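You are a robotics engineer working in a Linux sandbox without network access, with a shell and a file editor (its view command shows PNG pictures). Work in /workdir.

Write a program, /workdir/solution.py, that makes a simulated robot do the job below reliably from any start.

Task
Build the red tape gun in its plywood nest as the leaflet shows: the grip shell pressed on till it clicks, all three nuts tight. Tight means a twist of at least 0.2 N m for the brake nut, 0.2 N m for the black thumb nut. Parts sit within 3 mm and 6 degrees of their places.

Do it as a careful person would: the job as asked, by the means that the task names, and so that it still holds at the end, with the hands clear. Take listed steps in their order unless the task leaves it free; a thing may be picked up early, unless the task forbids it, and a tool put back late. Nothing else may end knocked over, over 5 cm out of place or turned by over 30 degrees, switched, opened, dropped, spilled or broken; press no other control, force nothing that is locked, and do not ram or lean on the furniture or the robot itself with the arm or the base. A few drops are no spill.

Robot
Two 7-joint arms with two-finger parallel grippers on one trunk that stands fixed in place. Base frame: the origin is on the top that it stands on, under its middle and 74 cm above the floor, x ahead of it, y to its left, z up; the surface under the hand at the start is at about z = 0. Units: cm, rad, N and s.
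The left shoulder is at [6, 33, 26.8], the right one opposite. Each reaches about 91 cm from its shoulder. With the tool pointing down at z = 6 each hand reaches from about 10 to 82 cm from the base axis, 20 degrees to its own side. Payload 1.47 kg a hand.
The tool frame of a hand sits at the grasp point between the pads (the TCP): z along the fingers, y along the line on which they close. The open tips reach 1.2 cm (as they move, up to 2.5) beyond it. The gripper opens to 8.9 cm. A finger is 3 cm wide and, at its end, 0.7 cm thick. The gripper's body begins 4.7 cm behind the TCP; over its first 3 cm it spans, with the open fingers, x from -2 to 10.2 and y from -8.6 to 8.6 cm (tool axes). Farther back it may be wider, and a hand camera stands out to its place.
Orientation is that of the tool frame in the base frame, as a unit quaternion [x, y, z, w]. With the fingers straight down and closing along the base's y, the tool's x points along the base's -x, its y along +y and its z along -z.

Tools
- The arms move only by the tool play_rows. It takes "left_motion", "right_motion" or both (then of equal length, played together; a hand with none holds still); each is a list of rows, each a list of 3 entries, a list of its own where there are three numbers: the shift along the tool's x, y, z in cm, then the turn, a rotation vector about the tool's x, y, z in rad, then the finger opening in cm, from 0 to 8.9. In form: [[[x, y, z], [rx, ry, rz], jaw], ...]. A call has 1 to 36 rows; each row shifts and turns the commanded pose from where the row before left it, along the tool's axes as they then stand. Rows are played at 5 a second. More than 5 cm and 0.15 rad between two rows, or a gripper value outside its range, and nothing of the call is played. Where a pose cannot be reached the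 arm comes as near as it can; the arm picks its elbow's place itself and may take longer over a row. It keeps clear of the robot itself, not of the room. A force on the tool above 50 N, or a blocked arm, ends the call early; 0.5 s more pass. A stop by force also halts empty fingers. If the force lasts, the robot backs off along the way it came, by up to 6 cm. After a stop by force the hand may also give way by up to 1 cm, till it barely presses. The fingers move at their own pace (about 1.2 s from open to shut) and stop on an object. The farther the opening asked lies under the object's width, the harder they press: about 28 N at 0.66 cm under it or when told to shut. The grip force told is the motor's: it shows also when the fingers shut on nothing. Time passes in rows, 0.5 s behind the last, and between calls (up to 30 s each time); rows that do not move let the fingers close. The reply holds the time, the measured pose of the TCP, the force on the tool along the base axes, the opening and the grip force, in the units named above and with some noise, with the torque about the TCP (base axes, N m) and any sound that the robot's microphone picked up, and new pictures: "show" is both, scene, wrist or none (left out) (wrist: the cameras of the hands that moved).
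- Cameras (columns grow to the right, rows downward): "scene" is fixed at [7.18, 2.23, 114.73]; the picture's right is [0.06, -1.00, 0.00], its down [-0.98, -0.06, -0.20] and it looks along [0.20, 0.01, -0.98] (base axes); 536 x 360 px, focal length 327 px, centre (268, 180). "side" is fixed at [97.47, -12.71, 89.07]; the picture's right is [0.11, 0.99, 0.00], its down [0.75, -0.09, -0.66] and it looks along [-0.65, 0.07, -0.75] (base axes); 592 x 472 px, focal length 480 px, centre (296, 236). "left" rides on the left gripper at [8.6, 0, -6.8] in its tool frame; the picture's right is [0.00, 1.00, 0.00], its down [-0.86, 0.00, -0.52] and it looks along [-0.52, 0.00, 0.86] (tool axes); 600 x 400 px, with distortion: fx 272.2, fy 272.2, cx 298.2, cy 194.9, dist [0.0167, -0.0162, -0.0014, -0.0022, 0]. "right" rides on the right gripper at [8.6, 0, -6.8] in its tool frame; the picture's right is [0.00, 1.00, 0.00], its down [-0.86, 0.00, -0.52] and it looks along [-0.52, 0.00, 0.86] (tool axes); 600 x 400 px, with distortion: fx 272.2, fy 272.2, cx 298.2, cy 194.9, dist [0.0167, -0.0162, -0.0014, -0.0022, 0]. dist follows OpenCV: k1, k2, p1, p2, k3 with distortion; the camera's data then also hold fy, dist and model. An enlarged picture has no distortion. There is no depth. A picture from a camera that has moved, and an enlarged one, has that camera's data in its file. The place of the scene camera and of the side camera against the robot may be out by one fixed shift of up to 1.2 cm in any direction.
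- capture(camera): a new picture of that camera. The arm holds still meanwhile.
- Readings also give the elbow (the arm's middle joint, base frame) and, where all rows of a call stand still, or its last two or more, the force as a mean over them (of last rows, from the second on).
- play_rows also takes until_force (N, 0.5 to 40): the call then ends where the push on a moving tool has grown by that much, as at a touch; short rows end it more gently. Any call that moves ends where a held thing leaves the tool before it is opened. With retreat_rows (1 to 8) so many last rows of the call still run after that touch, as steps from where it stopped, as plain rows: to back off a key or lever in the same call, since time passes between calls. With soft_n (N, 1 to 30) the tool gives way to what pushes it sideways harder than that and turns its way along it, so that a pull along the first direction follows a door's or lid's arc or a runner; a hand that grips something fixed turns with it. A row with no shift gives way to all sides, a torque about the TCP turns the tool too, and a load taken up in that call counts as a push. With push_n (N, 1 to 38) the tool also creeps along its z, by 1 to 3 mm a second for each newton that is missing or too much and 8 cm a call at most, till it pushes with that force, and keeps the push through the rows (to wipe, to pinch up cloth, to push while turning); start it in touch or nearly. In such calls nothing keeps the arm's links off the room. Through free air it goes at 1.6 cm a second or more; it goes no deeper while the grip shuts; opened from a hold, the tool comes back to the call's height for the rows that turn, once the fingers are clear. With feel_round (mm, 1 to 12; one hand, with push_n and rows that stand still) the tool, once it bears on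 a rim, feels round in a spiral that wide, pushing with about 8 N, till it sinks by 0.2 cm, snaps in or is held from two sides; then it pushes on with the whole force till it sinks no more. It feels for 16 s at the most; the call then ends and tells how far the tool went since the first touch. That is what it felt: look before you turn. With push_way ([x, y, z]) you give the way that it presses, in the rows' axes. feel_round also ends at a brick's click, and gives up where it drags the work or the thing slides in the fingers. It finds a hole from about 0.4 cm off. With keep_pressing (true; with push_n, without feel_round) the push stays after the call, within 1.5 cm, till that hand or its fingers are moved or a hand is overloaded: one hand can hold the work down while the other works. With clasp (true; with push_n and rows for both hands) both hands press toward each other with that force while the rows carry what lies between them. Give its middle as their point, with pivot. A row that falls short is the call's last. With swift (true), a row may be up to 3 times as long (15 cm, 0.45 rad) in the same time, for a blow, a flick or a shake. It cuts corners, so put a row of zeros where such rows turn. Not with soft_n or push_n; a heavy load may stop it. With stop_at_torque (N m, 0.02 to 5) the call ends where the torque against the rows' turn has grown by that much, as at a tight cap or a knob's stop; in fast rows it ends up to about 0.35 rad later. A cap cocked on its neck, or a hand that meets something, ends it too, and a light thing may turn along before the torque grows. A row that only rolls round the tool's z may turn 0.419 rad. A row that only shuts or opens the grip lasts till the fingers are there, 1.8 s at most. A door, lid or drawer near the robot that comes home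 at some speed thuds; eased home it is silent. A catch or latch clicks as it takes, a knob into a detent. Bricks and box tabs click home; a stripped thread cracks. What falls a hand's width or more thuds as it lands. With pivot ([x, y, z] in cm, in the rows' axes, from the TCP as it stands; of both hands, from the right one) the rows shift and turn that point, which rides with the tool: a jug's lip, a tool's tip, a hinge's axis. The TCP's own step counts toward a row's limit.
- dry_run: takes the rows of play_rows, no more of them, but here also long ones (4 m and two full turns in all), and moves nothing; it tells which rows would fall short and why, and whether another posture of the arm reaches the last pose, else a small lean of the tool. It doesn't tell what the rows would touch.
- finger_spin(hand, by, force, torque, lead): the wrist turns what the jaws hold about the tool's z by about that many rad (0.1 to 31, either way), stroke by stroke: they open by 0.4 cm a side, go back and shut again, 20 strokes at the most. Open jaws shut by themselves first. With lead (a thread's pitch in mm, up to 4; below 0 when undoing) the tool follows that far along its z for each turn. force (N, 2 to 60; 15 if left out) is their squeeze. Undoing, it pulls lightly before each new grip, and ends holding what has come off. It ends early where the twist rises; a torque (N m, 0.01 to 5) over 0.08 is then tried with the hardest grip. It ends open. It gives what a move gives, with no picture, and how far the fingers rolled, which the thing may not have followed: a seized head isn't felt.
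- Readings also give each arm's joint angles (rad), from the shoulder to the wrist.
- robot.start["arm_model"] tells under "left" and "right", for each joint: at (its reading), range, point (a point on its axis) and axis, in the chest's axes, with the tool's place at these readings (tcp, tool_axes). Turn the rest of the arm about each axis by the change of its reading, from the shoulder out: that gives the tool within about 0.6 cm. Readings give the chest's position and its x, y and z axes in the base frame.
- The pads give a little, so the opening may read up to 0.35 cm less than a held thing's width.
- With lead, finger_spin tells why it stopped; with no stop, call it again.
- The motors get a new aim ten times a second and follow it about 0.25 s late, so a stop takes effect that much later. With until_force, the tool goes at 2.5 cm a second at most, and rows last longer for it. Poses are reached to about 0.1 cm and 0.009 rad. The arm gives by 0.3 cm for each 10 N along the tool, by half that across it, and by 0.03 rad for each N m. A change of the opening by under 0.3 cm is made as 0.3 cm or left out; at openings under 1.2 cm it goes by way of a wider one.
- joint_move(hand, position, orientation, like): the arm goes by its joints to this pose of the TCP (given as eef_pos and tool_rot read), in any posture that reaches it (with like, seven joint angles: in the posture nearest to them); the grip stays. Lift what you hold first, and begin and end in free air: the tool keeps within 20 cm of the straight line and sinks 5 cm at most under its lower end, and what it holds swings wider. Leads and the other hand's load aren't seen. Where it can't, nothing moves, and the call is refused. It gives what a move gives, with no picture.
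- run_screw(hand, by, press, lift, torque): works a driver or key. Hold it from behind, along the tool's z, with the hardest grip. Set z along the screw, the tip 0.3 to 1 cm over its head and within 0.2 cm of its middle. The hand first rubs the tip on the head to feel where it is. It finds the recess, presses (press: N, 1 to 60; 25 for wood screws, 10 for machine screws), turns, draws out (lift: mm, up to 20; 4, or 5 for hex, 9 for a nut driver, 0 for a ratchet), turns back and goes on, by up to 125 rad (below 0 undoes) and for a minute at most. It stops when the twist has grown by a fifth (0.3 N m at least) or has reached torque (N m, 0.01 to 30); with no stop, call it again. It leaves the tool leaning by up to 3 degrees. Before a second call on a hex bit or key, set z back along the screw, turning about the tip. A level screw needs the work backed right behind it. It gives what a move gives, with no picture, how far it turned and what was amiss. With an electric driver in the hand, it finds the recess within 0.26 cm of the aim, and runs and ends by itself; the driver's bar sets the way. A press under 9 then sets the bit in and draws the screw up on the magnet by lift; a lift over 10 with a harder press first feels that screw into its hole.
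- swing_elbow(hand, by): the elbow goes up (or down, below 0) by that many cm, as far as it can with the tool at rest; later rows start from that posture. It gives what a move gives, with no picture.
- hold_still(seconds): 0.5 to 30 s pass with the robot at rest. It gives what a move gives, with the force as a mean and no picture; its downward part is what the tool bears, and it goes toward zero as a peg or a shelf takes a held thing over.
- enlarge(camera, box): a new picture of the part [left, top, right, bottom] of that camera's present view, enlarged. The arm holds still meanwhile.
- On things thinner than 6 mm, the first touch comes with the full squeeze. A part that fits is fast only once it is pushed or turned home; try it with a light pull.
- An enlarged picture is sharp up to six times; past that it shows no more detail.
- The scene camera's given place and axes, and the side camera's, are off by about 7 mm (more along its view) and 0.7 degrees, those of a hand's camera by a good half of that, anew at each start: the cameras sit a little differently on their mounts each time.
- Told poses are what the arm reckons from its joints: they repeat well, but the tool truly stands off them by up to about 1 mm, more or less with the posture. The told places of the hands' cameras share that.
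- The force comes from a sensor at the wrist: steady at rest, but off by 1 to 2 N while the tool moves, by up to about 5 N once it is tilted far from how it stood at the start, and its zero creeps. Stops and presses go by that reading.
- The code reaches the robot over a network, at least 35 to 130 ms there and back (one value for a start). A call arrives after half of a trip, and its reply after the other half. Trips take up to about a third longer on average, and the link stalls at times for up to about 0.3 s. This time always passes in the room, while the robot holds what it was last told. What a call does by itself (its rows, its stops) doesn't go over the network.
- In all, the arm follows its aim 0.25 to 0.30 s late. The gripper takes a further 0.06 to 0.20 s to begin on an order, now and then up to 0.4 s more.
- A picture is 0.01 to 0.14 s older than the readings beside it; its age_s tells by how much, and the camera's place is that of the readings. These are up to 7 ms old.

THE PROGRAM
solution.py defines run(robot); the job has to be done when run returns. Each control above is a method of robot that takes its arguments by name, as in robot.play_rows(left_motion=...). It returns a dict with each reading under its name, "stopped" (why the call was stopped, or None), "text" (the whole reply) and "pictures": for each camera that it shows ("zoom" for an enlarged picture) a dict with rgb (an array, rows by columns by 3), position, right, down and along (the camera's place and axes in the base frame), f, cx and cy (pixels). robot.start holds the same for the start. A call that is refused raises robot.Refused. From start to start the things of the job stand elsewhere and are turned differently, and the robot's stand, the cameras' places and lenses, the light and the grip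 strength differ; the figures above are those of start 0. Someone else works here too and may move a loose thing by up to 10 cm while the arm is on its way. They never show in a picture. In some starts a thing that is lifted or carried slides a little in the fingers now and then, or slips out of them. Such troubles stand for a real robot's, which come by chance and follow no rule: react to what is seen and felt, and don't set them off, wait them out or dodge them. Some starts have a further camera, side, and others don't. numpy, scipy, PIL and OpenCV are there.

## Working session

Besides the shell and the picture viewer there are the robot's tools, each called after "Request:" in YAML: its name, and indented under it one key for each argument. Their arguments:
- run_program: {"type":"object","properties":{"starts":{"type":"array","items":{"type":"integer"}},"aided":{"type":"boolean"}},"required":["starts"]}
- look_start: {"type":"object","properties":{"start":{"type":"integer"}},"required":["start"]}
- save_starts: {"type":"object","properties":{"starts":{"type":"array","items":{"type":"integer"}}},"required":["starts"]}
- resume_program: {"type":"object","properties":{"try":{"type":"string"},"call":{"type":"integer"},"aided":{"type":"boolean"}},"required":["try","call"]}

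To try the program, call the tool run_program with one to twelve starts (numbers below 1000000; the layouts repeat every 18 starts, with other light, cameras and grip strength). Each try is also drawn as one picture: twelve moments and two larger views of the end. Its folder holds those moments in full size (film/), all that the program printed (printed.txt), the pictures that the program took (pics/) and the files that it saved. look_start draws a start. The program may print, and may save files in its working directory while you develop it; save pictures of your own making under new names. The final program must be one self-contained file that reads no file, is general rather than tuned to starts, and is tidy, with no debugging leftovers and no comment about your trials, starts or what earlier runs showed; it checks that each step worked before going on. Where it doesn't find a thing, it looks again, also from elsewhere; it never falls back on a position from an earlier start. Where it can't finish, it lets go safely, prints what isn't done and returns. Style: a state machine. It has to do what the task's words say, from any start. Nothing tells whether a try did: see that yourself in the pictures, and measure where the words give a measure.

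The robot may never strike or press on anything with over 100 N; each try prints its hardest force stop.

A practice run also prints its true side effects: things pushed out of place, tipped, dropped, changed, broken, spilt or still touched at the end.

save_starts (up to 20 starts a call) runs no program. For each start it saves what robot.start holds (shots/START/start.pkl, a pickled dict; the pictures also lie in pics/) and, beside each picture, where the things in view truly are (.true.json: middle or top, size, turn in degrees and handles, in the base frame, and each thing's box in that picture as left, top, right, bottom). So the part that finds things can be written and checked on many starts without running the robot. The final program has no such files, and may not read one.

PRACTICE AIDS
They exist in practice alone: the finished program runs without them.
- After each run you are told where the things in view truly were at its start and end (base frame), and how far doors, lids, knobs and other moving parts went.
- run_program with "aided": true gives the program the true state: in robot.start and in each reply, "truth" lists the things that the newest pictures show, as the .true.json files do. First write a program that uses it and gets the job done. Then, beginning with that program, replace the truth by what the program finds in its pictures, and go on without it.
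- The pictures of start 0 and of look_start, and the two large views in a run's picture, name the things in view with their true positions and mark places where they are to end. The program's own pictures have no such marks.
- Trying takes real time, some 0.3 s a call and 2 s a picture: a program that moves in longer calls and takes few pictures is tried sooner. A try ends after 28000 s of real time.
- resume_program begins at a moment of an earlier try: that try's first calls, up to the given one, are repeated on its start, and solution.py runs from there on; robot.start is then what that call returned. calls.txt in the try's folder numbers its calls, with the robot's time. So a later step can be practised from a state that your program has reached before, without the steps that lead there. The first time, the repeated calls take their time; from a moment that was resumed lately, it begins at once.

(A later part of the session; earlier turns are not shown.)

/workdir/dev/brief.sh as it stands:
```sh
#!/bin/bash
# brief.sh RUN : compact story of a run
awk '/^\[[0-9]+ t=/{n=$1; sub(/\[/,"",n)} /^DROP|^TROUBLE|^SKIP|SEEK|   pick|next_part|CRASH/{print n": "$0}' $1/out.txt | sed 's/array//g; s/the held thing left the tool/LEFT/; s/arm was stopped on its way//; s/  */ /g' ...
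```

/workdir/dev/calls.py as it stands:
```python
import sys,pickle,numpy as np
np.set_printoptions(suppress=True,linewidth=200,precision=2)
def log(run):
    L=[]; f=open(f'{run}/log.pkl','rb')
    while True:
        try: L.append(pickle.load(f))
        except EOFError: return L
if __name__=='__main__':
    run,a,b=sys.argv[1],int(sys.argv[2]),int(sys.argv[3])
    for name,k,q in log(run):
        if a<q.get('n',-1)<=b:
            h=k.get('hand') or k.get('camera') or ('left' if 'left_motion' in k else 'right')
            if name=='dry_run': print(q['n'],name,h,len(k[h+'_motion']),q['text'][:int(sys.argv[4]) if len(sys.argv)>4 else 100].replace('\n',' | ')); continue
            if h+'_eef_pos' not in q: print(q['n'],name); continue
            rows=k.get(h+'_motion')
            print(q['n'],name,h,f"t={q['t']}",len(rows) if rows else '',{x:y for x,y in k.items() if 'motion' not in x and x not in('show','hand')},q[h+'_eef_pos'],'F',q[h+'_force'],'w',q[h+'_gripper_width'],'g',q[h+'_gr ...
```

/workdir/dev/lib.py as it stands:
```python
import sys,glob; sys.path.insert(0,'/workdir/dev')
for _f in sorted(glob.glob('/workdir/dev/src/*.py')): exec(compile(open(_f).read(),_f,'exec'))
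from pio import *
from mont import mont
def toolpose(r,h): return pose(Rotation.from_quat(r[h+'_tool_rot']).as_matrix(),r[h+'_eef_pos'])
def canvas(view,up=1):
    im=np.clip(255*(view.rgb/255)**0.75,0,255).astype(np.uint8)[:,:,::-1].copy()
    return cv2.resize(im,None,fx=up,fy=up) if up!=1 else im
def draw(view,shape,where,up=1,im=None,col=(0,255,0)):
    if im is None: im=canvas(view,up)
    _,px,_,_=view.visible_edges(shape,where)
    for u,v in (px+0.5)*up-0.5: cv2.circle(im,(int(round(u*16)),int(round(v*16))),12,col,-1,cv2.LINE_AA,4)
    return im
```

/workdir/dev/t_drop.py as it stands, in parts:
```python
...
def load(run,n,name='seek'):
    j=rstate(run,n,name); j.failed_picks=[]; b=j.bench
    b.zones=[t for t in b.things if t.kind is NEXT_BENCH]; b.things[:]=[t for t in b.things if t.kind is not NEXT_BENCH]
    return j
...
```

```bash
cd /workdir; dev/brief.sh runs/026_start15 190 | head -100; ls runs/026_start15 | head; cat dev/mains/dev.py; cat dev/logger.py
```

```text
170: pick right w=3.40 tilt=-0.00 aside=0.00 overlap=1.12 tcp=[ 60.8 -52.3 2.9] -> carry
181: DROP grip shell carry 16 30 [ 35. -26.5 18. ]
181: TROUBLE grip shell carry the right : LEFT
186: SEEK grip shell believed (([ 38. , -32.8, 2.1]), ([ 0.19, -0.15, 0.97])) truth [([37.9, -32.9, 2.0], 13)]
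204: pick right w=3.40 tilt=0.19 aside=0.00 overlap=1.12 tcp=[ 37.7 -33. 4.1] -> carry
213: DROP grip shell carry 23 27 [ 32.6 -10.5 10.3]
213: TROUBLE grip shell carry the right : LEFT
218: SEEK grip shell believed (([ 32.7, -10.1, 3.7]), ([0. , 0.05, 1. ])) truth [([32.7, -10.2, 3.7], 0)]
236: pick right w=3.40 tilt=0.00 aside=0.00 overlap=1.12 tcp=[ 32.6 -10.1 5.7] -> carry
245: DROP grip shell carry 1 5 [ 32.6 -10.2 10.9]
245: TROUBLE grip shell carry the right : LEFT
250: SEEK grip shell believed (([ 29.2, -10.4, 2.3]), ([-0., -0., 1.])) truth [([29.2, -10.5, 2.3], 0)]
268: TROUBLE grip shell approach no hand can take the grip shell
270: SEEK grip shell believed (([ 29.2, -10.4, 2.3]), ([ 0., -0., 1.])) truth [([29.2, -10.5, 2.3], 0)]
288: TROUBLE grip shell approach no hand can take the grip shell
290: SEEK grip shell believed (([ 29.2, -10.4, 2.2]), ([-0., -0., 1.])) truth [([29.2, -10.5, 2.3], 0)]
308: TROUBLE grip shell approach no hand can take the grip shell
310: SEEK grip shell believed (([ 29.2, -10.4, 2.2]), ([-0., -0., 1.])) truth [([29.2, -10.5, 2.3], 0)]
328: TROUBLE grip shell approach no hand can take the grip shell
328: SKIPPED grip shell
328: pick right w=1.10 tilt=-0.00 aside=0.00 overlap=1.92 tcp=[9.9 9.9 5.5] -> carry
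337: DROP tape wiper carry 16 25 [ 40.4 -15.5 15.9]
337: TROUBLE tape wiper carry the right : LEFT
342: SEEK tape wiper believed (([ 38.9, -14.7, 3.9]), ([ 0., -0., 1.])) truth [([38.8, -14.7, 3.9], 0)]
360: pick right w=1.10 tilt=0.00 aside=0.00 overlap=1.92 tcp=[ 38.7 -12.7 6.9] -> carry
369: DROP tape wiper carry 5 10 [ 42.5 -25. 16. ]
369: TROUBLE tape wiper carry the right : LEFT
374: SEEK tape wiper believed (([ 43.5, -20.6, 3.7]), ([ 0.02, -0.31, 0.95])) truth [([43.3, -20.7, 3.8], 18)]
392: pick right w=1.10 tilt=-0.02 aside=0.00 overlap=1.40 tcp=[ 42.4 -18.6 7. ] -> carry
410: TROUBLE tape wiper engage the tape wiper did not go on
420: SEEK tape wiper believed (([13.9, 6.8, 2.5]), ([-0., -0., 1.])) truth [([14.0, 6.7, 2.5], 0)]
438: pick right w=1.10 tilt=0.00 aside=0.00 overlap=1.92 tcp=[13.9 4.9 5.5] -> carry
480: SEEK tape wiper believed (([ 42.8, -27.1, 1.9]), ([ 0.02, -0.98, 0.21])) truth [([42.7, -27.1, 2.1], 78)]
498: pick right w=6.80 tilt=1.36 aside=0.00 overlap=1.24 tcp=[ 43.8 -26.7 3.9] -> set_down
513: SEEK tape wiper believed (([13.6, 6.7, 0.5]), ([-0.08, -1. , 0. ])) truth [([13.6, 6.6, 0.6], 90)]
531: pick right w=5.00 tilt=0.08 aside=0.00 overlap=1.02 tcp=[12.1 5.5 2.4] -> set_down
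547: SEEK tape wiper believed (([ 56. , -59.2, 0.4]), ([-0.1, -1. , 0. ])) truth [([55.9, -59.2, 0.6], 90)]
565: pick right w=5.00 tilt=0.10 aside=0.00 overlap=1.02 tcp=[ 54.2 -58.5 2.4] -> set_down
581: SEEK tape wiper believed (([13.8, 6.8, 0.5]), ([-0.08, -1. , 0. ])) truth [([13.8, 6.7, 0.6], 90)]
599: pick right w=5.00 tilt=0.08 aside=0.00 overlap=1.02 tcp=[13.9 4.9 2.4] -> set_down
615: SEEK tape wiper believed (([ 56.1, -59.2, 0.5]), ([-0.09, -1. , 0.01])) truth [([56.0, -59.2, 0.6], 90)]
633: pick right w=5.00 tilt=0.09 aside=0.00 overlap=1.02 tcp=[ 54.2 -58.5 2.4] -> set_down
649: SEEK tape wiper believed (([13.9, 6.9, 0.5]), ([-0.08, -1. , 0. ])) truth [([13.9, 6.8, 0.6], 90)]
667: pick right w=5.00 tilt=0.08 aside=0.00 overlap=1.02 tcp=[13.9 4.9 2.4] -> set_down
683: SEEK tape wiper believed (([ 56.1, -59.2, 0.5]), ([-0.09, -1. , 0. ])) truth [([56.1, -59.1, 0.6], 90)]
701: pick right w=5.00 tilt=0.09 aside=0.00 overlap=1.02 tcp=[ 54.3 -58.5 2.4] -> set_down
717: SEEK tape wiper believed (([13.9, 6.9, 0.5]), ([-0.08, -1. , 0. ])) truth [([13.9, 6.8, 0.6], 90)]
735: pick right w=5.00 tilt=0.08 aside=0.00 overlap=1.02 tcp=[14. 4.9 2.4] -> set_down
751: SEEK tape wiper believed (([ 56.2, -59.2, 0.5]), ([-0.09, -1. , 0. ])) truth [([56.1, -59.1, 0.6], 90)]
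769: pick right w=5.00 tilt=0.09 aside=0.00 overlap=1.02 tcp=[ 54.4 -58.4 2.4] -> set_down
785: SEEK tape wiper believed (([14. , 6.8, 0.5]), ([-0.08, -1. , -0. ])) truth [([14.0, 6.7, 0.6], 90)]
803: pick right w=5.00 tilt=0.08 aside=0.00 overlap=1.02 tcp=[14. 4.9 2.4] -> set_down
812: TROUBLE tape wiper set_down the right : stopped in row 18 (right hand): the force on the tool passed its limit a
822: SEEK tape wiper believed (([14. , 7. , 0.5]), ([-0.08, -1. , 0. ])) truth [([14.0, 6.9, 0.6], 90)]
840: pick right w=5.00 tilt=0.08 aside=0.00 overlap=1.02 tcp=[14. 5. 2.4] -> set_down
856: SEEK tape wiper believed (([ 56.2, -59.1, 0.5]), ([-0.09, -1. , 0.01])) truth [([56.1, -59.0, 0.6], 90)]
874: pick right w=5.00 tilt=0.09 aside=0.00 overlap=1.02 tcp=[ 54.4 -58.4 2.4] -> set_down
890: SEEK tape wiper believed (([14. , 6.9, 0.5]), ([-0.08, -1. , 0. ])) truth [([14.0, 6.8, 0.6], 90)]
908: SKIPPED tape wiper
908: pick right w=1.10 tilt=0.00 aside=0.00 overlap=1.92 tcp=[ 21.4 -14.7 5.5] -> carry
917: DROP tape guide carry 10 13 [ 40.9 -18.5 12.7]
917: TROUBLE tape guide carry the right : LEFT
922: SEEK tape guide believed (([ 41.3, -18. , 4.3]), ([-0.01, -0.65, 0.76])) truth [([41.2, -18.0, 4.4], 40)]
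940: pick right w=4.91 tilt=0.66 aside=0.50 overlap=2.78 tcp=[ 42.2 -17.3 6.1] -> set_down
945: TROUBLE tape guide grasp the fingers met something on their way to the tape guide
949: SEEK tape guide believed (([ 41.3, -18. , 4.3]), ([-0.01, -0.64, 0.77])) truth [([41.2, -18.0, 4.4], 40)]
967: pick right w=4.91 tilt=0.66 aside=0.00 overlap=2.98 tcp=[ 41.7 -17.5 6.1] -> set_down
972: TROUBLE tape guide grasp the tape guide is not between the fingers
977: SEEK tape guide believed (([ 41.3, -18.3, 4.3]), ([-0.01, -0.65, 0.76])) truth [([41.2, -18.3, 4.4], 41)]
995: pick right w=4.81 tilt=0.70 aside=0.00 overlap=1.88 tcp=[ 41.8 -17.9 6.2] -> set_down
1000: TROUBLE tape guide grasp the fingers met something on their way to the tape guide
1004: SEEK tape guide believed (([ 41.3, -18.3, 4.3]), ([-0.01, -0.65, 0.76])) truth [([41.2, -18.3, 4.4], 41)]
1022: pick right w=4.91 tilt=0.67 aside=1.00 overlap=1.96 tcp=[ 42.8 -17.5 6.1] -> set_down
1027: TROUBLE tape guide grasp the fingers met something on their way to the tape guide
1029: SKIPPED tape guide
1029: pick right w=2.80 tilt=-0.00 aside=0.00 overlap=1.92 tcp=[30.6 9. 6.6] -> carry
1034: SEEK rubber roller believed (([36.6, 12.2, 3.5]), ([-0., -0., 1.])) truth [([36.6, 12.3, 3.5], 0)]
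1055: pick left w=2.80 tilt=-0.00 aside=0.00 overlap=1.92 tcp=[36.6 12.2 6.5] -> carry
1064: DROP rubber roller carry 8 16 [ 41.1 -11.2 16.1]
1064: TROUBLE rubber roller carry the left : LEFT
1069: SEEK rubber roller believed (([ 41.1, -11.2, 2.5]), ([-0., 0., 1.])) truth [([48.4, 5.1, 1.4], 90)]
1069: TROUBLE rubber roller seek the rubber roller was not found again
1255: SEEK rubber roller believed (([ 41.1, -11.2, 2.5]), ([-0., 0., 1.])) truth [([48.4, 5.1, 1.4], 90)]
1255: TROUBLE rubber roller seek the rubber roller was not found again
1429: SEEK rubber roller believed (([ 41.1, -11.2, 2.5]), ([-0., 0., 1.])) truth [([48.4, 5.1, 1.4], 90)]
1429: TROUBLE rubber roller seek the rubber roller was not found again
1600: SEEK rubber roller believed (([ 41.1, -11.2, 2.5]), ([-0., 0., 1.])) truth [([48.4, 5.1, 1.4], 90)]
1600: TROUBLE rubber roller seek the rubber roller was not found again
1761: SKIPPED rubber roller
calls.txt
film
film.png
fit_050.jpg
fit_051.jpg
fit_058.jpg
fit_059.jpg
fit_066.jpg
fit_067.jpg
fit_092.jpg

import pickle, time, io, base64, os, traceback
np.set_printoptions(suppress=True,linewidth=200,precision=3)
SLEEVE,SLEEVE2=SLEEVES; THUMB_NUT,THUMB_NUT2=THUMB_NUTS
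G=globals()
class P(pickle.Pickler):
    def persistent_id(s,o):
        if isinstance(o,Logged): return ('robot',)
        if isinstance(o,type) and G.get(o.__name__) is o and o.__module__==Job.__module__: return ('g',o.__name__)
        if isinstance(o,Kind):
            for k,v in G.items():
                if v is o: return ('g',k)
        if isinstance(o,np.ndarray) and o.ndim==3 and o.dtype==np.uint8: return ('z',o.shape)
class U(pickle.Unpickler):
    def persistent_load(s,p): return s.robot if p[0]=='robot' else G[p[1]] if p[0]=='g' else np.zeros(p[1],np.uint8)
NOW={'state':'','n':0,'view':0}
_vi=View.__init__
def _v(self,picture,*a):
    _vi(self,picture,*a); self.raw=picture; self.no=NOW['view']; NOW['view']+=1
    with open('views.pkl','ab') as f:
        pickle.dump(dict(no=self.no,state=NOW['n'],f=picture['f'],cx=picture['cx'],cy=picture['cy'],camera=self.camera,tool=self.hand.where,
                     width=NOW.get('width',8.9)),f)
View.__init__=_v
_bv=Bench.view
def bv(s,arm,pts): NOW['width']=arm.width; return _bv(s,arm,pts)
Bench.view=bv
_fit=fit
def fit(kind,where,views,spread,blurs=(0.2,0.1,0.05,0.03),axes=None):
    w,sc=_fit(kind,where,views,spread,blurs,axes)
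    if spread is ON_PIN: NOW.setdefault('pin',[]).append((sc,w,views))
    elif NOW['state'] not in QUIET:
        R=np.eye(3) if axes is None else axes[:3,:3]
        d=R.T@(place(w,kind.middle)-place(where,kind.middle)); r=R.T@where[:3,:3]@rotation_between(where,w)
        print(f'   fit {kind.name} v{views[0].no} s={sc:.2f} d={d.round(2)} r={r.round(3)}')
        overlay(kind,w,views[0])
    return w,sc
def overlay(kind,w,v):
        im=np.clip(255*(v.raw['rgb']/255.)**0.7,0,255).astype(np.uint8)[:,:,::-1].copy() if not hasattr(v,'im') else v.im
        for u,vv in v.visible_edges(kind.shape,w)[1]: cv2.circle(im,(int(round(u*16)),int(round(vv*16))),10,(0,255,0) if kind is not FRAME else (255,255,0),-1,cv2.LINE_AA,4)
        cv2.putText(im,f"v{v.no} {NOW['state']}",(3,14),0,.5,(0,255,255),1); v.im=im; cv2.imwrite(f'fit_{v.no:03d}.jpg',im)
_sp=Job.sight_placed
def sp(j):
    NOW['pin']=[]; r=_sp(j); P=NOW.pop('pin'); w=j.part.where
    if P and P[-1][2]:
        overlay(j.part.kind,w,P[-1][2][0]); overlay(j.part.kind,w,P[-1][2][-1])
        print(f"   fit {j.part.kind.name} v{P[-1][2][0].no} s={max([p[0] for p in P if p[1] is w]+[0]):.2f} d={(w-j.seat)[:3,3].round(2)} r=[{lean(w):.3f}] all:",' '.join(f'{p[0]:.2f}@{p[1][2,3]-j.seat[2,3]:.1f}' for p in sorted(P,key=lambda p:-p[0])[:6]))
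    return r
Job.sight_placed=sp
_ap=Job.approach
def approach(j):
    r=_ap(j)
    if r==j.locate: p=j.pick; print(f'   pick {j.arm.hand} w={p.grip.width:.2f} tilt={p.tilt:.2f} aside={p.aside:.2f} overlap={p.overlap:.2f} tcp={p.tool[:3,3].round(1)} -> {j.after_grasp.__name__}')
    return r
Job.approach=approach
_fh=Arm.feel_for_hole
def fh(s,w):
    a=s.tool[:3,3].copy(); _fh(s,w); print('   FEEL moved',(s.tool[:3,3]-a).round(2),'in tool axes',((s.tool[:3,3]-a)@s.tool[:3,:3]).round(2),s._stop)
Arm.feel_for_hole=fh
_rd=Arm.read
def rd(s,reply):
    s._stop=(reply.get('stopped') or '')[:110]; _rd(s,reply)
    if 'fingers rolled' in reply: print('   spin',reply['fingers rolled'],s.tool[:3,3].round(2),s._stop)
    elif NOW['state']=='snap' and s.force[2]>4: print('   press',s.tool[2,3],s.force)
    return reply
Arm.read=rd
QUIET=('find_frame','calibrate','take_stock','seek')
_follow=Arm.follow
def follow(s,wp,step=4.0,**o):
    r=_follow(s,wp,step,**o)
    if NOW['state'] in ('engage','lower','set_down','nudge') or r:
        print(f'   mv {s.hand[0]} to z={wp[-1][2,3]:.2f} err={(s.tool[:3,3]-wp[-1][:3,3]).round(2)} rot={(wp[-1][:3,:3]@rotation_between(wp[-1],s.tool)).round(3)} F={s.force} w={s.width} {"TOUCH" if r and "as much as was asked" in r else r or ""}')
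    return r
Arm.follow=follow
_search=Finder.search
def search(s,kind,*a):
    t=time.process_time(); p=_search(s,kind,*a); print('   search',kind.name,None if p is None else (place(p,kind.middle).round(1),round(lean(p),2)),round(time.process_time()-t)); return p
Finder.search=search
_conf=Finder.confirm
def conf(s,kind,w):
    t=time.process_time(); r=_conf(s,kind,w); print('   confirm',kind.name,w.round(1),round(r[0],2),r[1] is not None and (place(r[1],kind.middle).round(1),r[1][2,:3].round(2)),f"v{NOW['view']-1} {time.process_time()-t:.0f}s"); return r
Finder.confirm=conf
_cal=calibrate
def calibrate(views,frame,mount):
    m,w,sc=_cal(views,frame,mount); print('   calib',len(views),(inverse(CAMERA_MOUNT)@m)[:3,3].round(2),rotation_between(CAMERA_MOUNT,m).round(3),w[:3,3].round(2),round(heading(w),4),round(sc,2)); return m,w,sc
def run(robot):
    import sys
    out=sys.stdout; sys.stdout=open('out.txt','w')
    try: run2(robot)
    except Exception: traceback.print_exc(file=sys.stdout); print('CRASH')
    sys.stdout.close(); sys.stdout=out
    print(''.join([l[:160].rstrip()+'\n' for l in open('out.txt') if l.startswith(('TROUBLE','CRASH','The tape','Not done','In doubt','SKIP'))][-10:]),'last:',NOW['state'],NOW['n'])
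def run2(robot):
    robot=Logged(robot)
    if RESUME:
        u=U(io.BytesIO(base64.b64decode(RESUME))); u.robot=robot; job,name,robot._n=u.load(); state=getattr(job,name)
        r=robot.hold_still(seconds=0.5)
        PATCH(job)
        for a in job.bench.arms: a.read(r)
    else:
        job=Job(robot); state=job.start; PATCH(job)
    while state:
        name=state.__name__; NOW['state']=name; NOW['n']=robot._n
        with open(f'st_{robot._n:04d}_{name}.pkl','wb') as f: P(f).dump((job,name,robot._n))
        print(f'[{robot._n} t={robot.t} cpu={time.process_time():.0f}] {name} {job.step.kind.name if job.done<len(STEPS) else ""}',flush=True)
        if STOP(job,name): break
        try: state=state()
        except (Trouble,robot.Refused) as e:
            print('TROUBLE',job.step.kind.name if job.done<len(STEPS) else '',name,str(e)[:110])
            if not RECOVER: break
            state=job.after_trouble(state,e)

import pickle as _pk
class Logged:
    """dev only: records every call and reply"""
    def __init__(s,robot):
        s._r=robot; s.start=robot.start; s.Refused=robot.Refused; s._f=open('log.pkl','wb'); s._n=0; s.t=0
        s._dump('start',{},robot.start)
    def _dump(s,name,k,r):
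        q={a:b for a,b in r.items() if a!='pictures'}
        q['pictures']={c:{a:b for a,b in p.items() if a!='rgb'} for c,p in r.get('pictures',{}).items()}
        q['n']=s._n; s.t=r.get('t',s.t)
        _pk.dump((name,k,q),s._f); s._f.flush()
    def __getattr__(s,name):
        fn=getattr(s._r,name)
        def call(**k):
            try: r=fn(**k)
            except s.Refused as e:
                s._dump(name,k,{'refused':str(e)}); print('   refused',name,str(e)[:200]); raise
            s._n+=1; s._dump(name,k,r)
            for key in r:
                if 'sound' in key or 'heard' in key: print('   SOUND',key,r[key])
            return r
        return call
```

```bash
cd /workdir; awk '/^\[803 /,/^\[822 /' runs/026_start15/out.txt | cut -c1-260; python dev/calls.py runs/026_start15 803 822 200 | cut -c1-330; grep -n "force on the tool passed" runs/026_start15/out.txt | cut -c1-300; cat dev/rv.py; cat dev/t_plan.py
```

```text
[803 t=2171.3 cpu=1029] approach tape wiper
   pick right w=5.00 tilt=0.08 aside=0.00 overlap=1.02 tcp=[14.   4.9  2.4] -> set_down
[805 t=2190.6 cpu=1035] locate tape wiper
   fit tape wiper v220 s=0.62 d=[ 0.04 -0.02 -0.03] r=[ 0.001  0.    -0.004]
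   fit tape wiper v221 s=0.67 d=[ 0.02 -0.05 -0.05] r=[ 0.002 -0.     0.001]
[808 t=2191.8 cpu=1035] grasp tape wiper
[812 t=2198.3 cpu=1035] set_down tape wiper
   fit tape wiper v222 s=0.58 d=[-0.    0.    0.03] r=[ 0.     0.006 -0.004]
   fit tape wiper v222 s=0.62 d=[0.02 0.   0.02] r=[ 0.002 -0.001 -0.004]
   mv r to z=5.34 err=[ 0.01 -0.1   2.66] rot=[-0.008  0.    -0.005] F=[ 0.9 -1.8  3. ] w=4.99 stopped in row 18 (right hand): the force on the tool passed its limit at 50 N (the readings are from after the stop); the commanded pose is now the measured one
TROUBLE tape wiper set_down the right arm was stopped on its way: stopped in row 18 (right hand): the force on the tool passed its limit a
Trouble in set_down: the right arm was stopped on its way: stopped in row 18 (right hand): the force on the tool passed its limit at 50 N (the readings are from after the stop); the commanded pose is now the measured one
[815 t=2222.3 cpu=1055] recover tape wiper
[816 t=2224.2 cpu=1055] carry tape wiper
[816 t=2224.2 cpu=1055] set_down tape wiper
   fit tape wiper v223 s=0.57 d=[-0.    0.    0.03] r=[ 0.002 -0.001 -0.003]
   fit tape wiper v223 s=0.59 d=[-0.01  0.    0.03] r=[ 0.003 -0.001 -0.003]
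   mv r to z=3.94 err=[-0.07 -0.17  0.13] rot=[-0.001  0.004  0.008] F=[ 0.8 -1.8  1.5] w=4.99 
   mv r to z=2.34 err=[0.05 0.07 0.08] rot=[-0.001  0.004  0.   ] F=[ 0.6 -1.8  1.5] w=4.99 
   mv r to z=9.42 err=[-0.06 -0.03  0.04] rot=[0.001 0.001 0.   ] F=[ 0.7 -2.2  1.8] w=5.69 
[822 t=2264.0 cpu=1110] seek tape wiper
804 dry_run right 25 every row is in reach
805 play_rows right t=2190.6 24 {} [14.02, 4.92, 9.39] F [0.9, -1.9, 1.9] w 6.17 g 0.1 el [20.01, -31.6, 53.0]  
806 enlarge
807 play_rows right t=2191.8 3 {} [14.01, 4.91, 4.21] F [0.9, -2.1, 2.1] w 6.17 g 0.1 el [25.31, -29.5, 49.19]  
808 enlarge
809 play_rows right t=2192.9 2 {} [14.0, 4.91, 3.65] F [0.9, -1.9, 1.8] w 6.17 g 0.0 el [26.5, -29.49, 48.1]  
810 play_rows right t=2194.5 5 {'until_force': 5.0} [14.07, 4.91, 2.32] F [1.1, -2.0, 1.8] w 6.17 g 0.1 el [29.9, -29.8, 44.3]  
811 play_rows right t=2196.6 2 {} [13.98, 4.83, 2.34] F [1.2, -2.1, 1.9] w 4.99 g 28.0 el [29.8, -29.81, 44.3]  
812 play_rows right t=2198.3 6 {} [13.97, 4.82, 9.35] F [0.8, -2.0, 1.9] w 4.99 g 27.7 el [28.49, -32.9, 46.3]  
813 enlarge
814 dry_run right 16 every row is in reach
815 play_rows right t=2222.3 18 {} [42.47, -13.67, 8.0] F [0.9, -1.8, 3.0] w 4.99 g 27.9 el [22.41, -47.62, 46.91] stopped in row 18 (right hand): the force on the tool passed its limit at 50 N (the readings are from after the stop); the commanded pose is now the m 
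816 play_rows right t=2224.2 6 {} [42.51, -13.63, 14.98] F [0.9, -1.9, 1.7] w 4.99 g 27.8 el [19.99, -48.51, 48.0]  
817 enlarge
818 dry_run right 17 every row is in reach
819 play_rows right t=2258.5 18 {} [13.93, 4.79, 4.07] F [0.8, -1.8, 1.5] w 4.99 g 28.3 el [29.1, -30.4, 45.49]  
820 play_rows right t=2261.1 10 {'until_force': 3.0} [14.05, 5.03, 2.42] F [0.6, -1.8, 1.5] w 4.99 g 27.1 el [30.41, -29.81, 43.6]  
821 play_rows right t=2262.3 2 {} [13.99, 4.99, 2.42] F [0.6, -2.0, 1.7] w 5.69 g 0.2 el [30.3, -29.79, 43.69]  
822 play_rows right t=2264.0 6 {} [13.92, 4.96, 9.46] F [0.7, -2.2, 1.8] w 5.69 g 0.0 el [29.3, -32.8, 45.4]  
158:   FEEL moved [ 0.04 -0.04 -0.02] in tool axes [ 0.05 -0.02  0.01] stopped in row 2 (right hand): the force on the tool passed its limit at 50 N (the readings are from after the
361:   mv r to z=5.34 err=[ 0.01 -0.1   2.66] rot=[-0.008  0.    -0.005] F=[ 0.9 -1.8  3. ] w=4.99 stopped in row 18 (right hand): the force on the tool passed its limit at 50 N (the readings are from after the stop); the commanded pose is now the measured one
362:TROUBLE tape wiper set_down the right arm was stopped on its way: stopped in row 18 (right hand): the force on the tool passed its limit a
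363:Trouble in set_down: the right arm was stopped on its way: stopped in row 18 (right hand): the force on the tool passed its limit at 50 N (the readings are from after the stop); the commanded pose is now the measured one
exec(open('/workdir/dev/lib.py').read())
import pickle,io
SLEEVE,SLEEVE2=SLEEVES; THUMB_NUT,THUMB_NUT2=THUMB_NUTS
np.set_printoptions(suppress=True,linewidth=200,precision=3)
def rviews(run):
    D=[]; f=open(f'{run}/views.pkl','rb')
    while True:
        try: D.append(pickle.load(f))
        except EOFError: break
    files=sorted(glob.glob(f'{run}/pics/*_zoom.png'),key=lambda f:int(os.path.basename(f).split('_')[0]))
    files=files[len(files)-len(D):]
    for d,fn in zip(D,files): d['file']=fn
    return D
def rview(D,no,things=None,width=8.9):
    d=dict(D[no]); d['rgb']=cv2.imread(d['file'])[:,:,::-1].copy()
    return View(d,d['camera'],Thing(gripper(round(d.get('width',width),1),False),d['tool']),things or [])
class U(pickle.Unpickler):
    def persistent_load(s,p): return None if p[0]=='robot' else globals()[p[1]] if p[0]=='g' else np.zeros(p[1],np.uint8)
def rstate(run,n,name='*'):
    j=U(open(glob.glob(f'{run}/st_{n:04d}_{name}.pkl')[0],'rb')).load()[0]
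    for a in j.bench.arms: a.__dict__.setdefault('ways_back',[])
    for pair in (SLEEVES,THUMB_NUTS):
        T=[t for t in j.bench.things if t.kind is pair[0]]
        if len(T)==2:
            T.sort(key=lambda t:(t in j.finder.loose,t is not j.part)); T[1].kind=pair[1]
    return j
exec(open('/workdir/dev/rv.py').read())
import time
def pdesc(j,arm,p,st):
    g,rest=table_rest(j.part.kind,p.grip,p.hold)
    return (f'  {arm.hand} w={p.grip.width:.2f} tilt={p.tilt:.2f} aside={p.aside:.2f} overlap={p.overlap:.2f} back={(-p.tool[:3,2]).round(2)} camdir={p.tool[:3,0].round(2)} tcp={p.tool[:3,3].round(1)} wind={arm.polar(p.tool)[3]:.2f} disc={arm.discomfort(p.tool):.1f} -> {st.__name__} grade {g}')
def show(j,n=4):
    t=time.time()
    for arm,p,st in itertools.islice(j.plans(),n): print(pdesc(j,arm,p,st),f'{time.time()-t:.1f}s')
if __name__=='__main__':
    j=rstate(sys.argv[1],int(sys.argv[2]),'approach'); print(j.part.kind.name,j.part.centre,j.part.where[:3,:3].round(2).tolist(),len(j.failed_picks)); show(j,int(sys.argv[3]))
```

View /workdir/runs/026_start15/film.png

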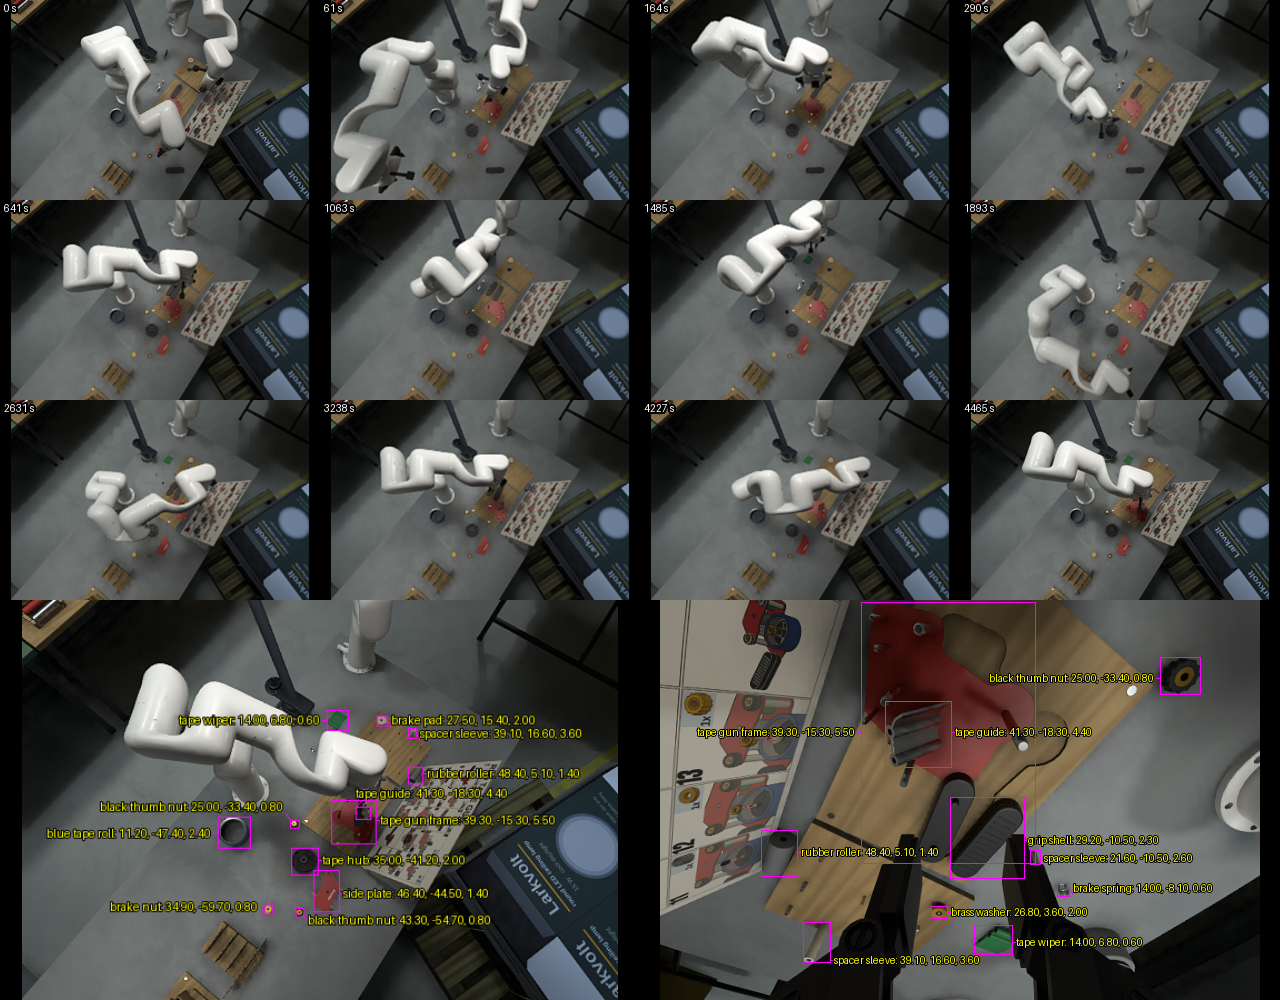

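```bash
cd /workdir; awk '/^\[374 /,/^\[498 /' runs/026_start15/out.txt | cut -c1-230; python dev/calls.py runs/026_start15 398 422 120 | cut -c1-260
```

```text
[374 t=918.7 cpu=318] seek tape wiper
   confirm tape wiper [ 43.4 -20.6   3.8] 0.67 (array([ 43.5, -20.6,   3.7]), array([ 0.02, -0.31,  0.95])) v107 10s
   search tape wiper (array([ 43.5, -20.6,   3.7]), 0.32) 36
   SEEK tape wiper believed (array([ 43.5, -20.6,   3.7]), array([ 0.02, -0.31,  0.95])) truth [([43.3, -20.7, 3.8], 18)]
[392 t=972.2 cpu=354] approach tape wiper
   pick right w=1.10 tilt=-0.02 aside=0.00 overlap=1.40 tcp=[ 42.4 -18.6   7. ] -> carry
[394 t=984.5 cpu=355] locate tape wiper
   fit tape wiper v108 s=0.65 d=[-0.03  0.04  0.02] r=[-0.     0.001 -0.   ]
   fit tape wiper v109 s=0.58 d=[ 0.05 -0.03  0.01] r=[0.    0.    0.002]
[397 t=985.6 cpu=355] grasp tape wiper
[401 t=996.4 cpu=355] carry tape wiper
[403 t=999.0 cpu=355] align tape wiper
   fit tape wiper v110 s=0.41 d=[-0.01  0.03 -0.  ] r=[-0.011  0.023  0.003]
   fit tape wiper v110 s=0.61 d=[0.07 0.03 0.  ] r=[-0.011  0.112  0.004]
   fit frame v110 s=0.07 d=[-0.   -0.04 -0.  ] r=[-0.   -0.   -0.01]
   fit tape wiper v112 s=0.61 d=[-0. -0. -0.] r=[ 0. -0.  0.]
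   fit tape wiper v112 s=0.61 d=[ 0. -0. -0.] r=[ 0. -0.  0.]
   fit frame v112 s=0.09 d=[-0.04 -0.02  0.  ] r=[-0.     0.001 -0.   ]
[410 t=1002.5 cpu=355] engage tape wiper
   mv r to z=10.62 err=[0.03 0.07 0.5 ] rot=[ 0.001  0.002 -0.001] F=[-0.1 -1.6  2.7] w=1.03 TOUCH
   FEEL moved [ 0.04 -0.04 -0.02] in tool axes [ 0.05 -0.02  0.01] stopped in row 2 (right hand): the force on the tool passed its limit at 50 N (the readings are from after the
   fit tape wiper v114 s=0.57 d=[ 0.   -0.01 -0.01] r=[ 0.003 -0.001  0.   ]
   fit tape wiper v114 s=0.57 d=[ 0.01 -0.01 -0.01] r=[ 0.003 -0.     0.   ]
TROUBLE tape wiper engage the tape wiper did not go on
Trouble in engage: the tape wiper did not go on
[413 t=1005.4 cpu=355] recover tape wiper
[414 t=1007.2 cpu=355] set_down tape wiper
   fit tape wiper v115 s=0.58 d=[ 0.01 -0.01 -0.01] r=[ 0.003 -0.    -0.001]
   fit tape wiper v115 s=0.58 d=[ 0.02 -0.01 -0.02] r=[ 0.003  0.    -0.001]
   mv r to z=7.61 err=[ 0.05  0.11 -0.1 ] rot=[-0.    -0.002  0.002] F=[ 0.3 -1.2  1.3] w=1.03 
   mv r to z=6.01 err=[-0.04  0.02  0.07] rot=[-0.    -0.002  0.002] F=[ 0.7 -1.4  1.8] w=1.03 TOUCH
   mv r to z=13.08 err=[-0.01 -0.03  0.06] rot=[ 0.001  0.001 -0.   ] F=[ 0.5 -1.5  1.6] w=1.75 
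[420 t=1018.8 cpu=356] seek tape wiper
   confirm tape wiper [13.9  6.9  2.5] 0.74 (array([13.9,  6.8,  2.5]), array([-0., -0.,  1.])) v121 9s
   search tape wiper (array([13.9,  6.8,  2.5]), 0.0) 10
   SEEK tape wiper believed (array([13.9,  6.8,  2.5]), array([-0., -0.,  1.])) truth [([14.0, 6.7, 2.5], 0)]
[438 t=1048.8 cpu=366] approach tape wiper
   pick right w=1.10 tilt=0.00 aside=0.00 overlap=1.92 tcp=[13.9  4.9  5.5] -> carry
[440 t=1063.2 cpu=366] locate tape wiper
   fit tape wiper v122 s=0.63 d=[ 0.04  0.02 -0.  ] r=[ 0.    -0.    -0.001]
   fit tape wiper v123 s=0.64 d=[ 0.01 -0.02 -0.  ] r=[ 0.    -0.001 -0.001]
[443 t=1064.4 cpu=366] grasp tape wiper
[447 t=1071.0 cpu=366] carry tape wiper
[449 t=1076.7 cpu=366] align tape wiper
   fit tape wiper v124 s=0.49 d=[-0.03  0.01  0.  ] r=[ 0.005 -0.004  0.005]
   fit tape wiper v124 s=0.50 d=[-0.04  0.01  0.02] r=[ 0.006 -0.004  0.006]
   fit frame v124 s=0.08 d=[-0.06  0.    0.  ] r=[ 0.     0.    -0.002]
   fit tape wiper v126 s=0.48 d=[-0.02  0.01  0.  ] r=[ 0.003 -0.003  0.004]
   fit tape wiper v126 s=0.49 d=[-0.04  0.01  0.01] r=[ 0.005 -0.004  0.005]
   fit frame v126 s=0.05 d=[ 0.01 -0.01 -0.  ] r=[-0.    -0.    -0.011]
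[456 t=1080.1 cpu=367] engage tape wiper
   mv r to z=10.03 err=[0.07 0.01 0.92] rot=[-0.002 -0.005  0.003] F=[ 0.3 -1.4  1.4] w=1.03 TOUCH
   FEEL moved [-0.44 -0.18 -0.76] in tool axes [0.03 0.47 0.76] stopped in row 2 (right hand): it sank and bears again, or is held from two sides; the commanded pose is now t
   fit tape wiper v128 s=0.46 d=[-0.02  0.01  0.  ] r=[ 0.003 -0.003  0.004]
   fit tape wiper v128 s=0.46 d=[-0.04  0.01  0.01] r=[ 0.005 -0.004  0.005]
[459 t=1100.5 cpu=367] lower tape wiper
   mv r to z=6.87 err=[ 0.04 -0.01  3.32] rot=[ 0.002 -0.001 -0.002] F=[ 0.3 -1.5  1.6] w=1.03 TOUCH
   mv r to z=10.42 err=[-0.01 -0.01 -0.02] rot=[-0.002  0.001  0.   ] F=[ 0.5 -1.6  1. ] w=1.03 
   mv r to z=6.87 err=[0.03 0.01 3.31] rot=[ 0. -0. -0.] F=[-0.1 -1.2  2.3] w=1.03 TOUCH
   mv r to z=10.42 err=[-0.02 -0.03 -0.02] rot=[-0.002  0.001  0.   ] F=[ 0.7 -1.8  1. ] w=1.03 
   mv r to z=6.87 err=[ 0.03 -0.02  3.3 ] rot=[-0.002 -0.001 -0.   ] F=[ 0.4 -1.7  2.1] w=1.03 TOUCH
   FEEL moved [ 0.07 -0.33 -3.28] in tool axes [ 0.32 -0.02  3.28] stopped in row 2 (right hand): it sank and bears again, or is held from two sides; the commanded pose is now t
   mv r to z=6.88 err=[0.   0.01 0.01] rot=[0. 0. 0.] F=[ 0.4 -1.5  1.2] w=1.03 
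[466 t=1114.9 cpu=367] let_go tape wiper
[468 t=1117.9 cpu=367] inspect tape wiper
   fit tape wiper v129 s=0.00 d=[0. 0. 0.] r=[0.000] all: 0.07@-0.2 0.07@-0.0 0.05@0.8 0.05@0.3 0.05@3.4 0.05@0.8
[480 t=1135.2 cpu=369] seek tape wiper
   confirm tape wiper [ 42.8 -27.    2. ] 0.68 (array([ 42.8, -27.1,   1.9]), array([ 0.02, -0.98,  0.21])) v138 10s
   search tape wiper (array([ 42.8, -27.1,   1.9]), 1.36) 40
   SEEK tape wiper believed (array([ 42.8, -27.1,   1.9]), array([ 0.02, -0.98,  0.21])) truth [([42.7, -27.1, 2.1], 78)]
[498 t=1198.2 cpu=409] approach tape wiper
399 play_rows right t=988.9 8 {'until_force': 5.0} [42.39, -18.64, 6.98] F [0.0, -1.0, 1.9] w 2.28 g 0.0 el [12.7, -22.1, 53.72]  
400 play_rows right t=994.6 2 {} [42.42, -18.64, 7.07] F [0.3, -1.0, 2.8] w 1.15 g 27.8 el [12.69, -22.2, 53.68]  
401 play_rows right t=996.4 6 {} [43.58, -16.73, 13.77] F [-0.1, -0.9, 1.7] w 1.03 g 27.9 el [11.71, -25.09, 54.91]  
402 dry_run right 10 every row is in reach
403 play_rows right t=999.0 10 {} [42.51, -25.01, 13.12] F [0.0, -1.0, 1.4] w 1.03 g 27.9 el [8.1, -41.0, 55.41]  
404 enlarge
405 enlarge
406 play_rows right t=1000.3 2 {} [42.66, -25.28, 12.54] F [0.2, -1.7, 1.5] w 1.03 g 28.2 el [8.4, -41.82, 55.11]  
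407 play_rows right t=1001.2 2 {} [42.61, -25.28, 12.02] F [0.1, -1.5, 1.2] w 1.03 g 27.8 el [8.71, -41.5, 55.21]  
408 enlarge
409 enlarge
410 play_rows right t=1002.5 2 {} [42.66, -25.27, 11.6] F [0.2, -1.3, 1.4] w 1.03 g 27.7 el [8.89, -41.22, 55.3]  
411 play_rows right t=1004.2 8 {'until_force': 3.5} [42.68, -25.19, 11.12] F [-0.1, -1.6, 2.7] w 1.03 g 28.3 el [9.2, -40.7, 55.41] stopped in row 6 (right hand): the force on the tool changed by as much as was asked; the commanded pose now lies on the row's l
412 play_rows right t=1005.4 2 {'push_n': 5.0, 'feel_round': 3.0, 'push_way': [0.13468627857026383, 0.008675496224978672, 0.9908503126760084]} [42.72, -25.23, 11.1] F [0.1, -1.7, 3.0] w 1.03 g 27.7 el [9.21, -40.6, 55.4] stopped in row 2 (right hand): the forc
413 enlarge
414 play_rows right t=1007.2 6 {} [42.67, -25.16, 18.05] F [0.0, -1.2, 1.1] w 1.03 g 28.5 el [6.3, -44.31, 54.3]  
415 enlarge
416 dry_run right 25 every row is in reach
417 play_rows right t=1013.4 26 {} [14.06, 5.34, 7.51] F [0.3, -1.2, 1.3] w 1.03 g 27.7 el [3.9, -24.5, 55.32]  
418 play_rows right t=1015.8 9 {'until_force': 3.0} [13.97, 5.25, 6.08] F [0.7, -1.4, 1.8] w 1.03 g 28.5 el [3.09, -23.4, 54.77] stopped in row 9 (right hand): the force on the tool changed by as much as was asked; the commanded pose now lies on the row's line
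419 play_rows right t=1017.0 2 {} [13.97, 5.25, 6.08] F [0.4, -1.4, 1.6] w 1.75 g 0.1 el [3.09, -23.4, 54.77]  
420 play_rows right t=1018.8 6 {} [14.0, 5.22, 13.14] F [0.5, -1.5, 1.6] w 1.75 g 0.1 el [8.0, -28.99, 56.19]  
421 dry_run right 14 every row is in reach
422 play_rows right t=1022.4 15 {} [9.9, 6.8, 26.0] F [0.0, -1.5, 1.4] w 1.75 g 0.0 el [17.71, -35.1, 54.11]  
```

```bash
cd /workdir; cat > dev/truth.py <<'E'
"""truth.py RUN NAME [A B]: print changes of the true pose of things whose name contains NAME"""
import sys,pickle,numpy as np
f=open(sys.argv[1]+'/log.pkl','rb'); last={}
A,B=(int(sys.argv[3]),int(sys.argv[4])) if len(sys.argv)>3 else (0,10**9)
while True:
    try: name,k,r=pickle.load(f)
    except EOFError: break
    for t in r.get('truth') or []:
        if isinstance(t,dict) and sys.argv[2] in t.get('name','') and A<=r.get('n',0)<=B:
            s={a:b for a,b in t.items() if a in('centre','turn','tilt','yaw','turn_deg')}
            key=t['name']
            if str(s)!=last.get(key): print(r.get('n'),key,s); last[key]=str(s)
E
python dev/truth.py runs/026_start15 "gun frame" | head -40; python - <<'E'
import pickle
f=open('/workdir/runs/026_start15/log.pkl','rb'); print(pickle.load(f)[2]['truth'][:3])
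E
```

```text
11 tape gun frame {'centre': [36.4, -15.9, 5.0], 'yaw': -90.0, 'tilt': 0}
183 tape gun frame {'centre': [36.5, -15.9, 5.0], 'yaw': -90.0, 'tilt': 0}
244 tape gun frame {'centre': [36.5, -15.9, 5.0], 'yaw': -89.0, 'tilt': 0}
245 tape gun frame {'centre': [36.4, -15.9, 5.0], 'yaw': -89.0, 'tilt': 0}
247 tape gun frame {'centre': [36.5, -15.9, 5.0], 'yaw': -89.0, 'tilt': 0}
399 tape gun frame {'centre': [36.5, -15.9, 5.0], 'yaw': -90.0, 'tilt': 0}
400 tape gun frame {'centre': [36.4, -15.9, 5.0], 'yaw': -90.0, 'tilt': 0}
401 tape gun frame {'centre': [39.0, -15.8, 5.5], 'yaw': -82.0, 'tilt': 0}
406 tape gun frame {'centre': [39.0, -15.7, 5.5], 'yaw': -82.0, 'tilt': 0}
412 tape gun frame {'centre': [39.0, -15.7, 5.4], 'yaw': -82.0, 'tilt': 0}
414 tape gun frame {'centre': [39.0, -15.7, 5.5], 'yaw': -82.0, 'tilt': 0}
457 tape gun frame {'centre': [39.0, -15.7, 5.4], 'yaw': -82.0, 'tilt': 0}
458 tape gun frame {'centre': [38.8, -14.9, 5.5], 'yaw': -81.0, 'tilt': 0}
462 tape gun frame {'centre': [38.9, -14.9, 5.5], 'yaw': -81.0, 'tilt': 0}
464 tape gun frame {'centre': [38.9, -14.9, 5.5], 'yaw': -80.0, 'tilt': 0}
465 tape gun frame {'centre': [39.1, -15.0, 5.5], 'yaw': -78.0, 'tilt': 0}
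467 tape gun frame {'centre': [39.2, -15.0, 5.5], 'yaw': -77.0, 'tilt': 0}
815 tape gun frame {'centre': [39.1, -15.1, 5.5], 'yaw': -78.0, 'tilt': 0}
919 tape gun frame {'centre': [39.1, -15.0, 5.5], 'yaw': -78.0, 'tilt': 0}
974 tape gun frame {'centre': [39.1, -15.2, 5.5], 'yaw': -79.0, 'tilt': 0}
975 tape gun frame {'centre': [39.2, -15.3, 5.5], 'yaw': -79.0, 'tilt': 0}
1002 tape gun frame {'centre': [39.3, -15.3, 5.5], 'yaw': -79.0, 'tilt': 0}
[{'name': 'brake pad', 'centre': [27.5, 15.4, 2.0], 'size': [3.6, 3.6, 0.4], 'yaw': -93.0, 'tilt': 0, 'foot_top_z': [1.8, 2.2]}, {'name': 'tape hub', 'centre': [35.0, -41.2, 2.0], 'size': [8.6, 8.6, 4.0], 'yaw': -105.0, 'tilt': 0, 'foot_top_z': [0.0, 4.0]}, {'name': 'blue tape roll', 'centre': [11.2, -47.4, 2.4], 'size': [9.3, 9.3, 4.8], 'yaw': 95.0, 'tilt': 0, 'foot_top_z': [0.0, 4.8]}]
```

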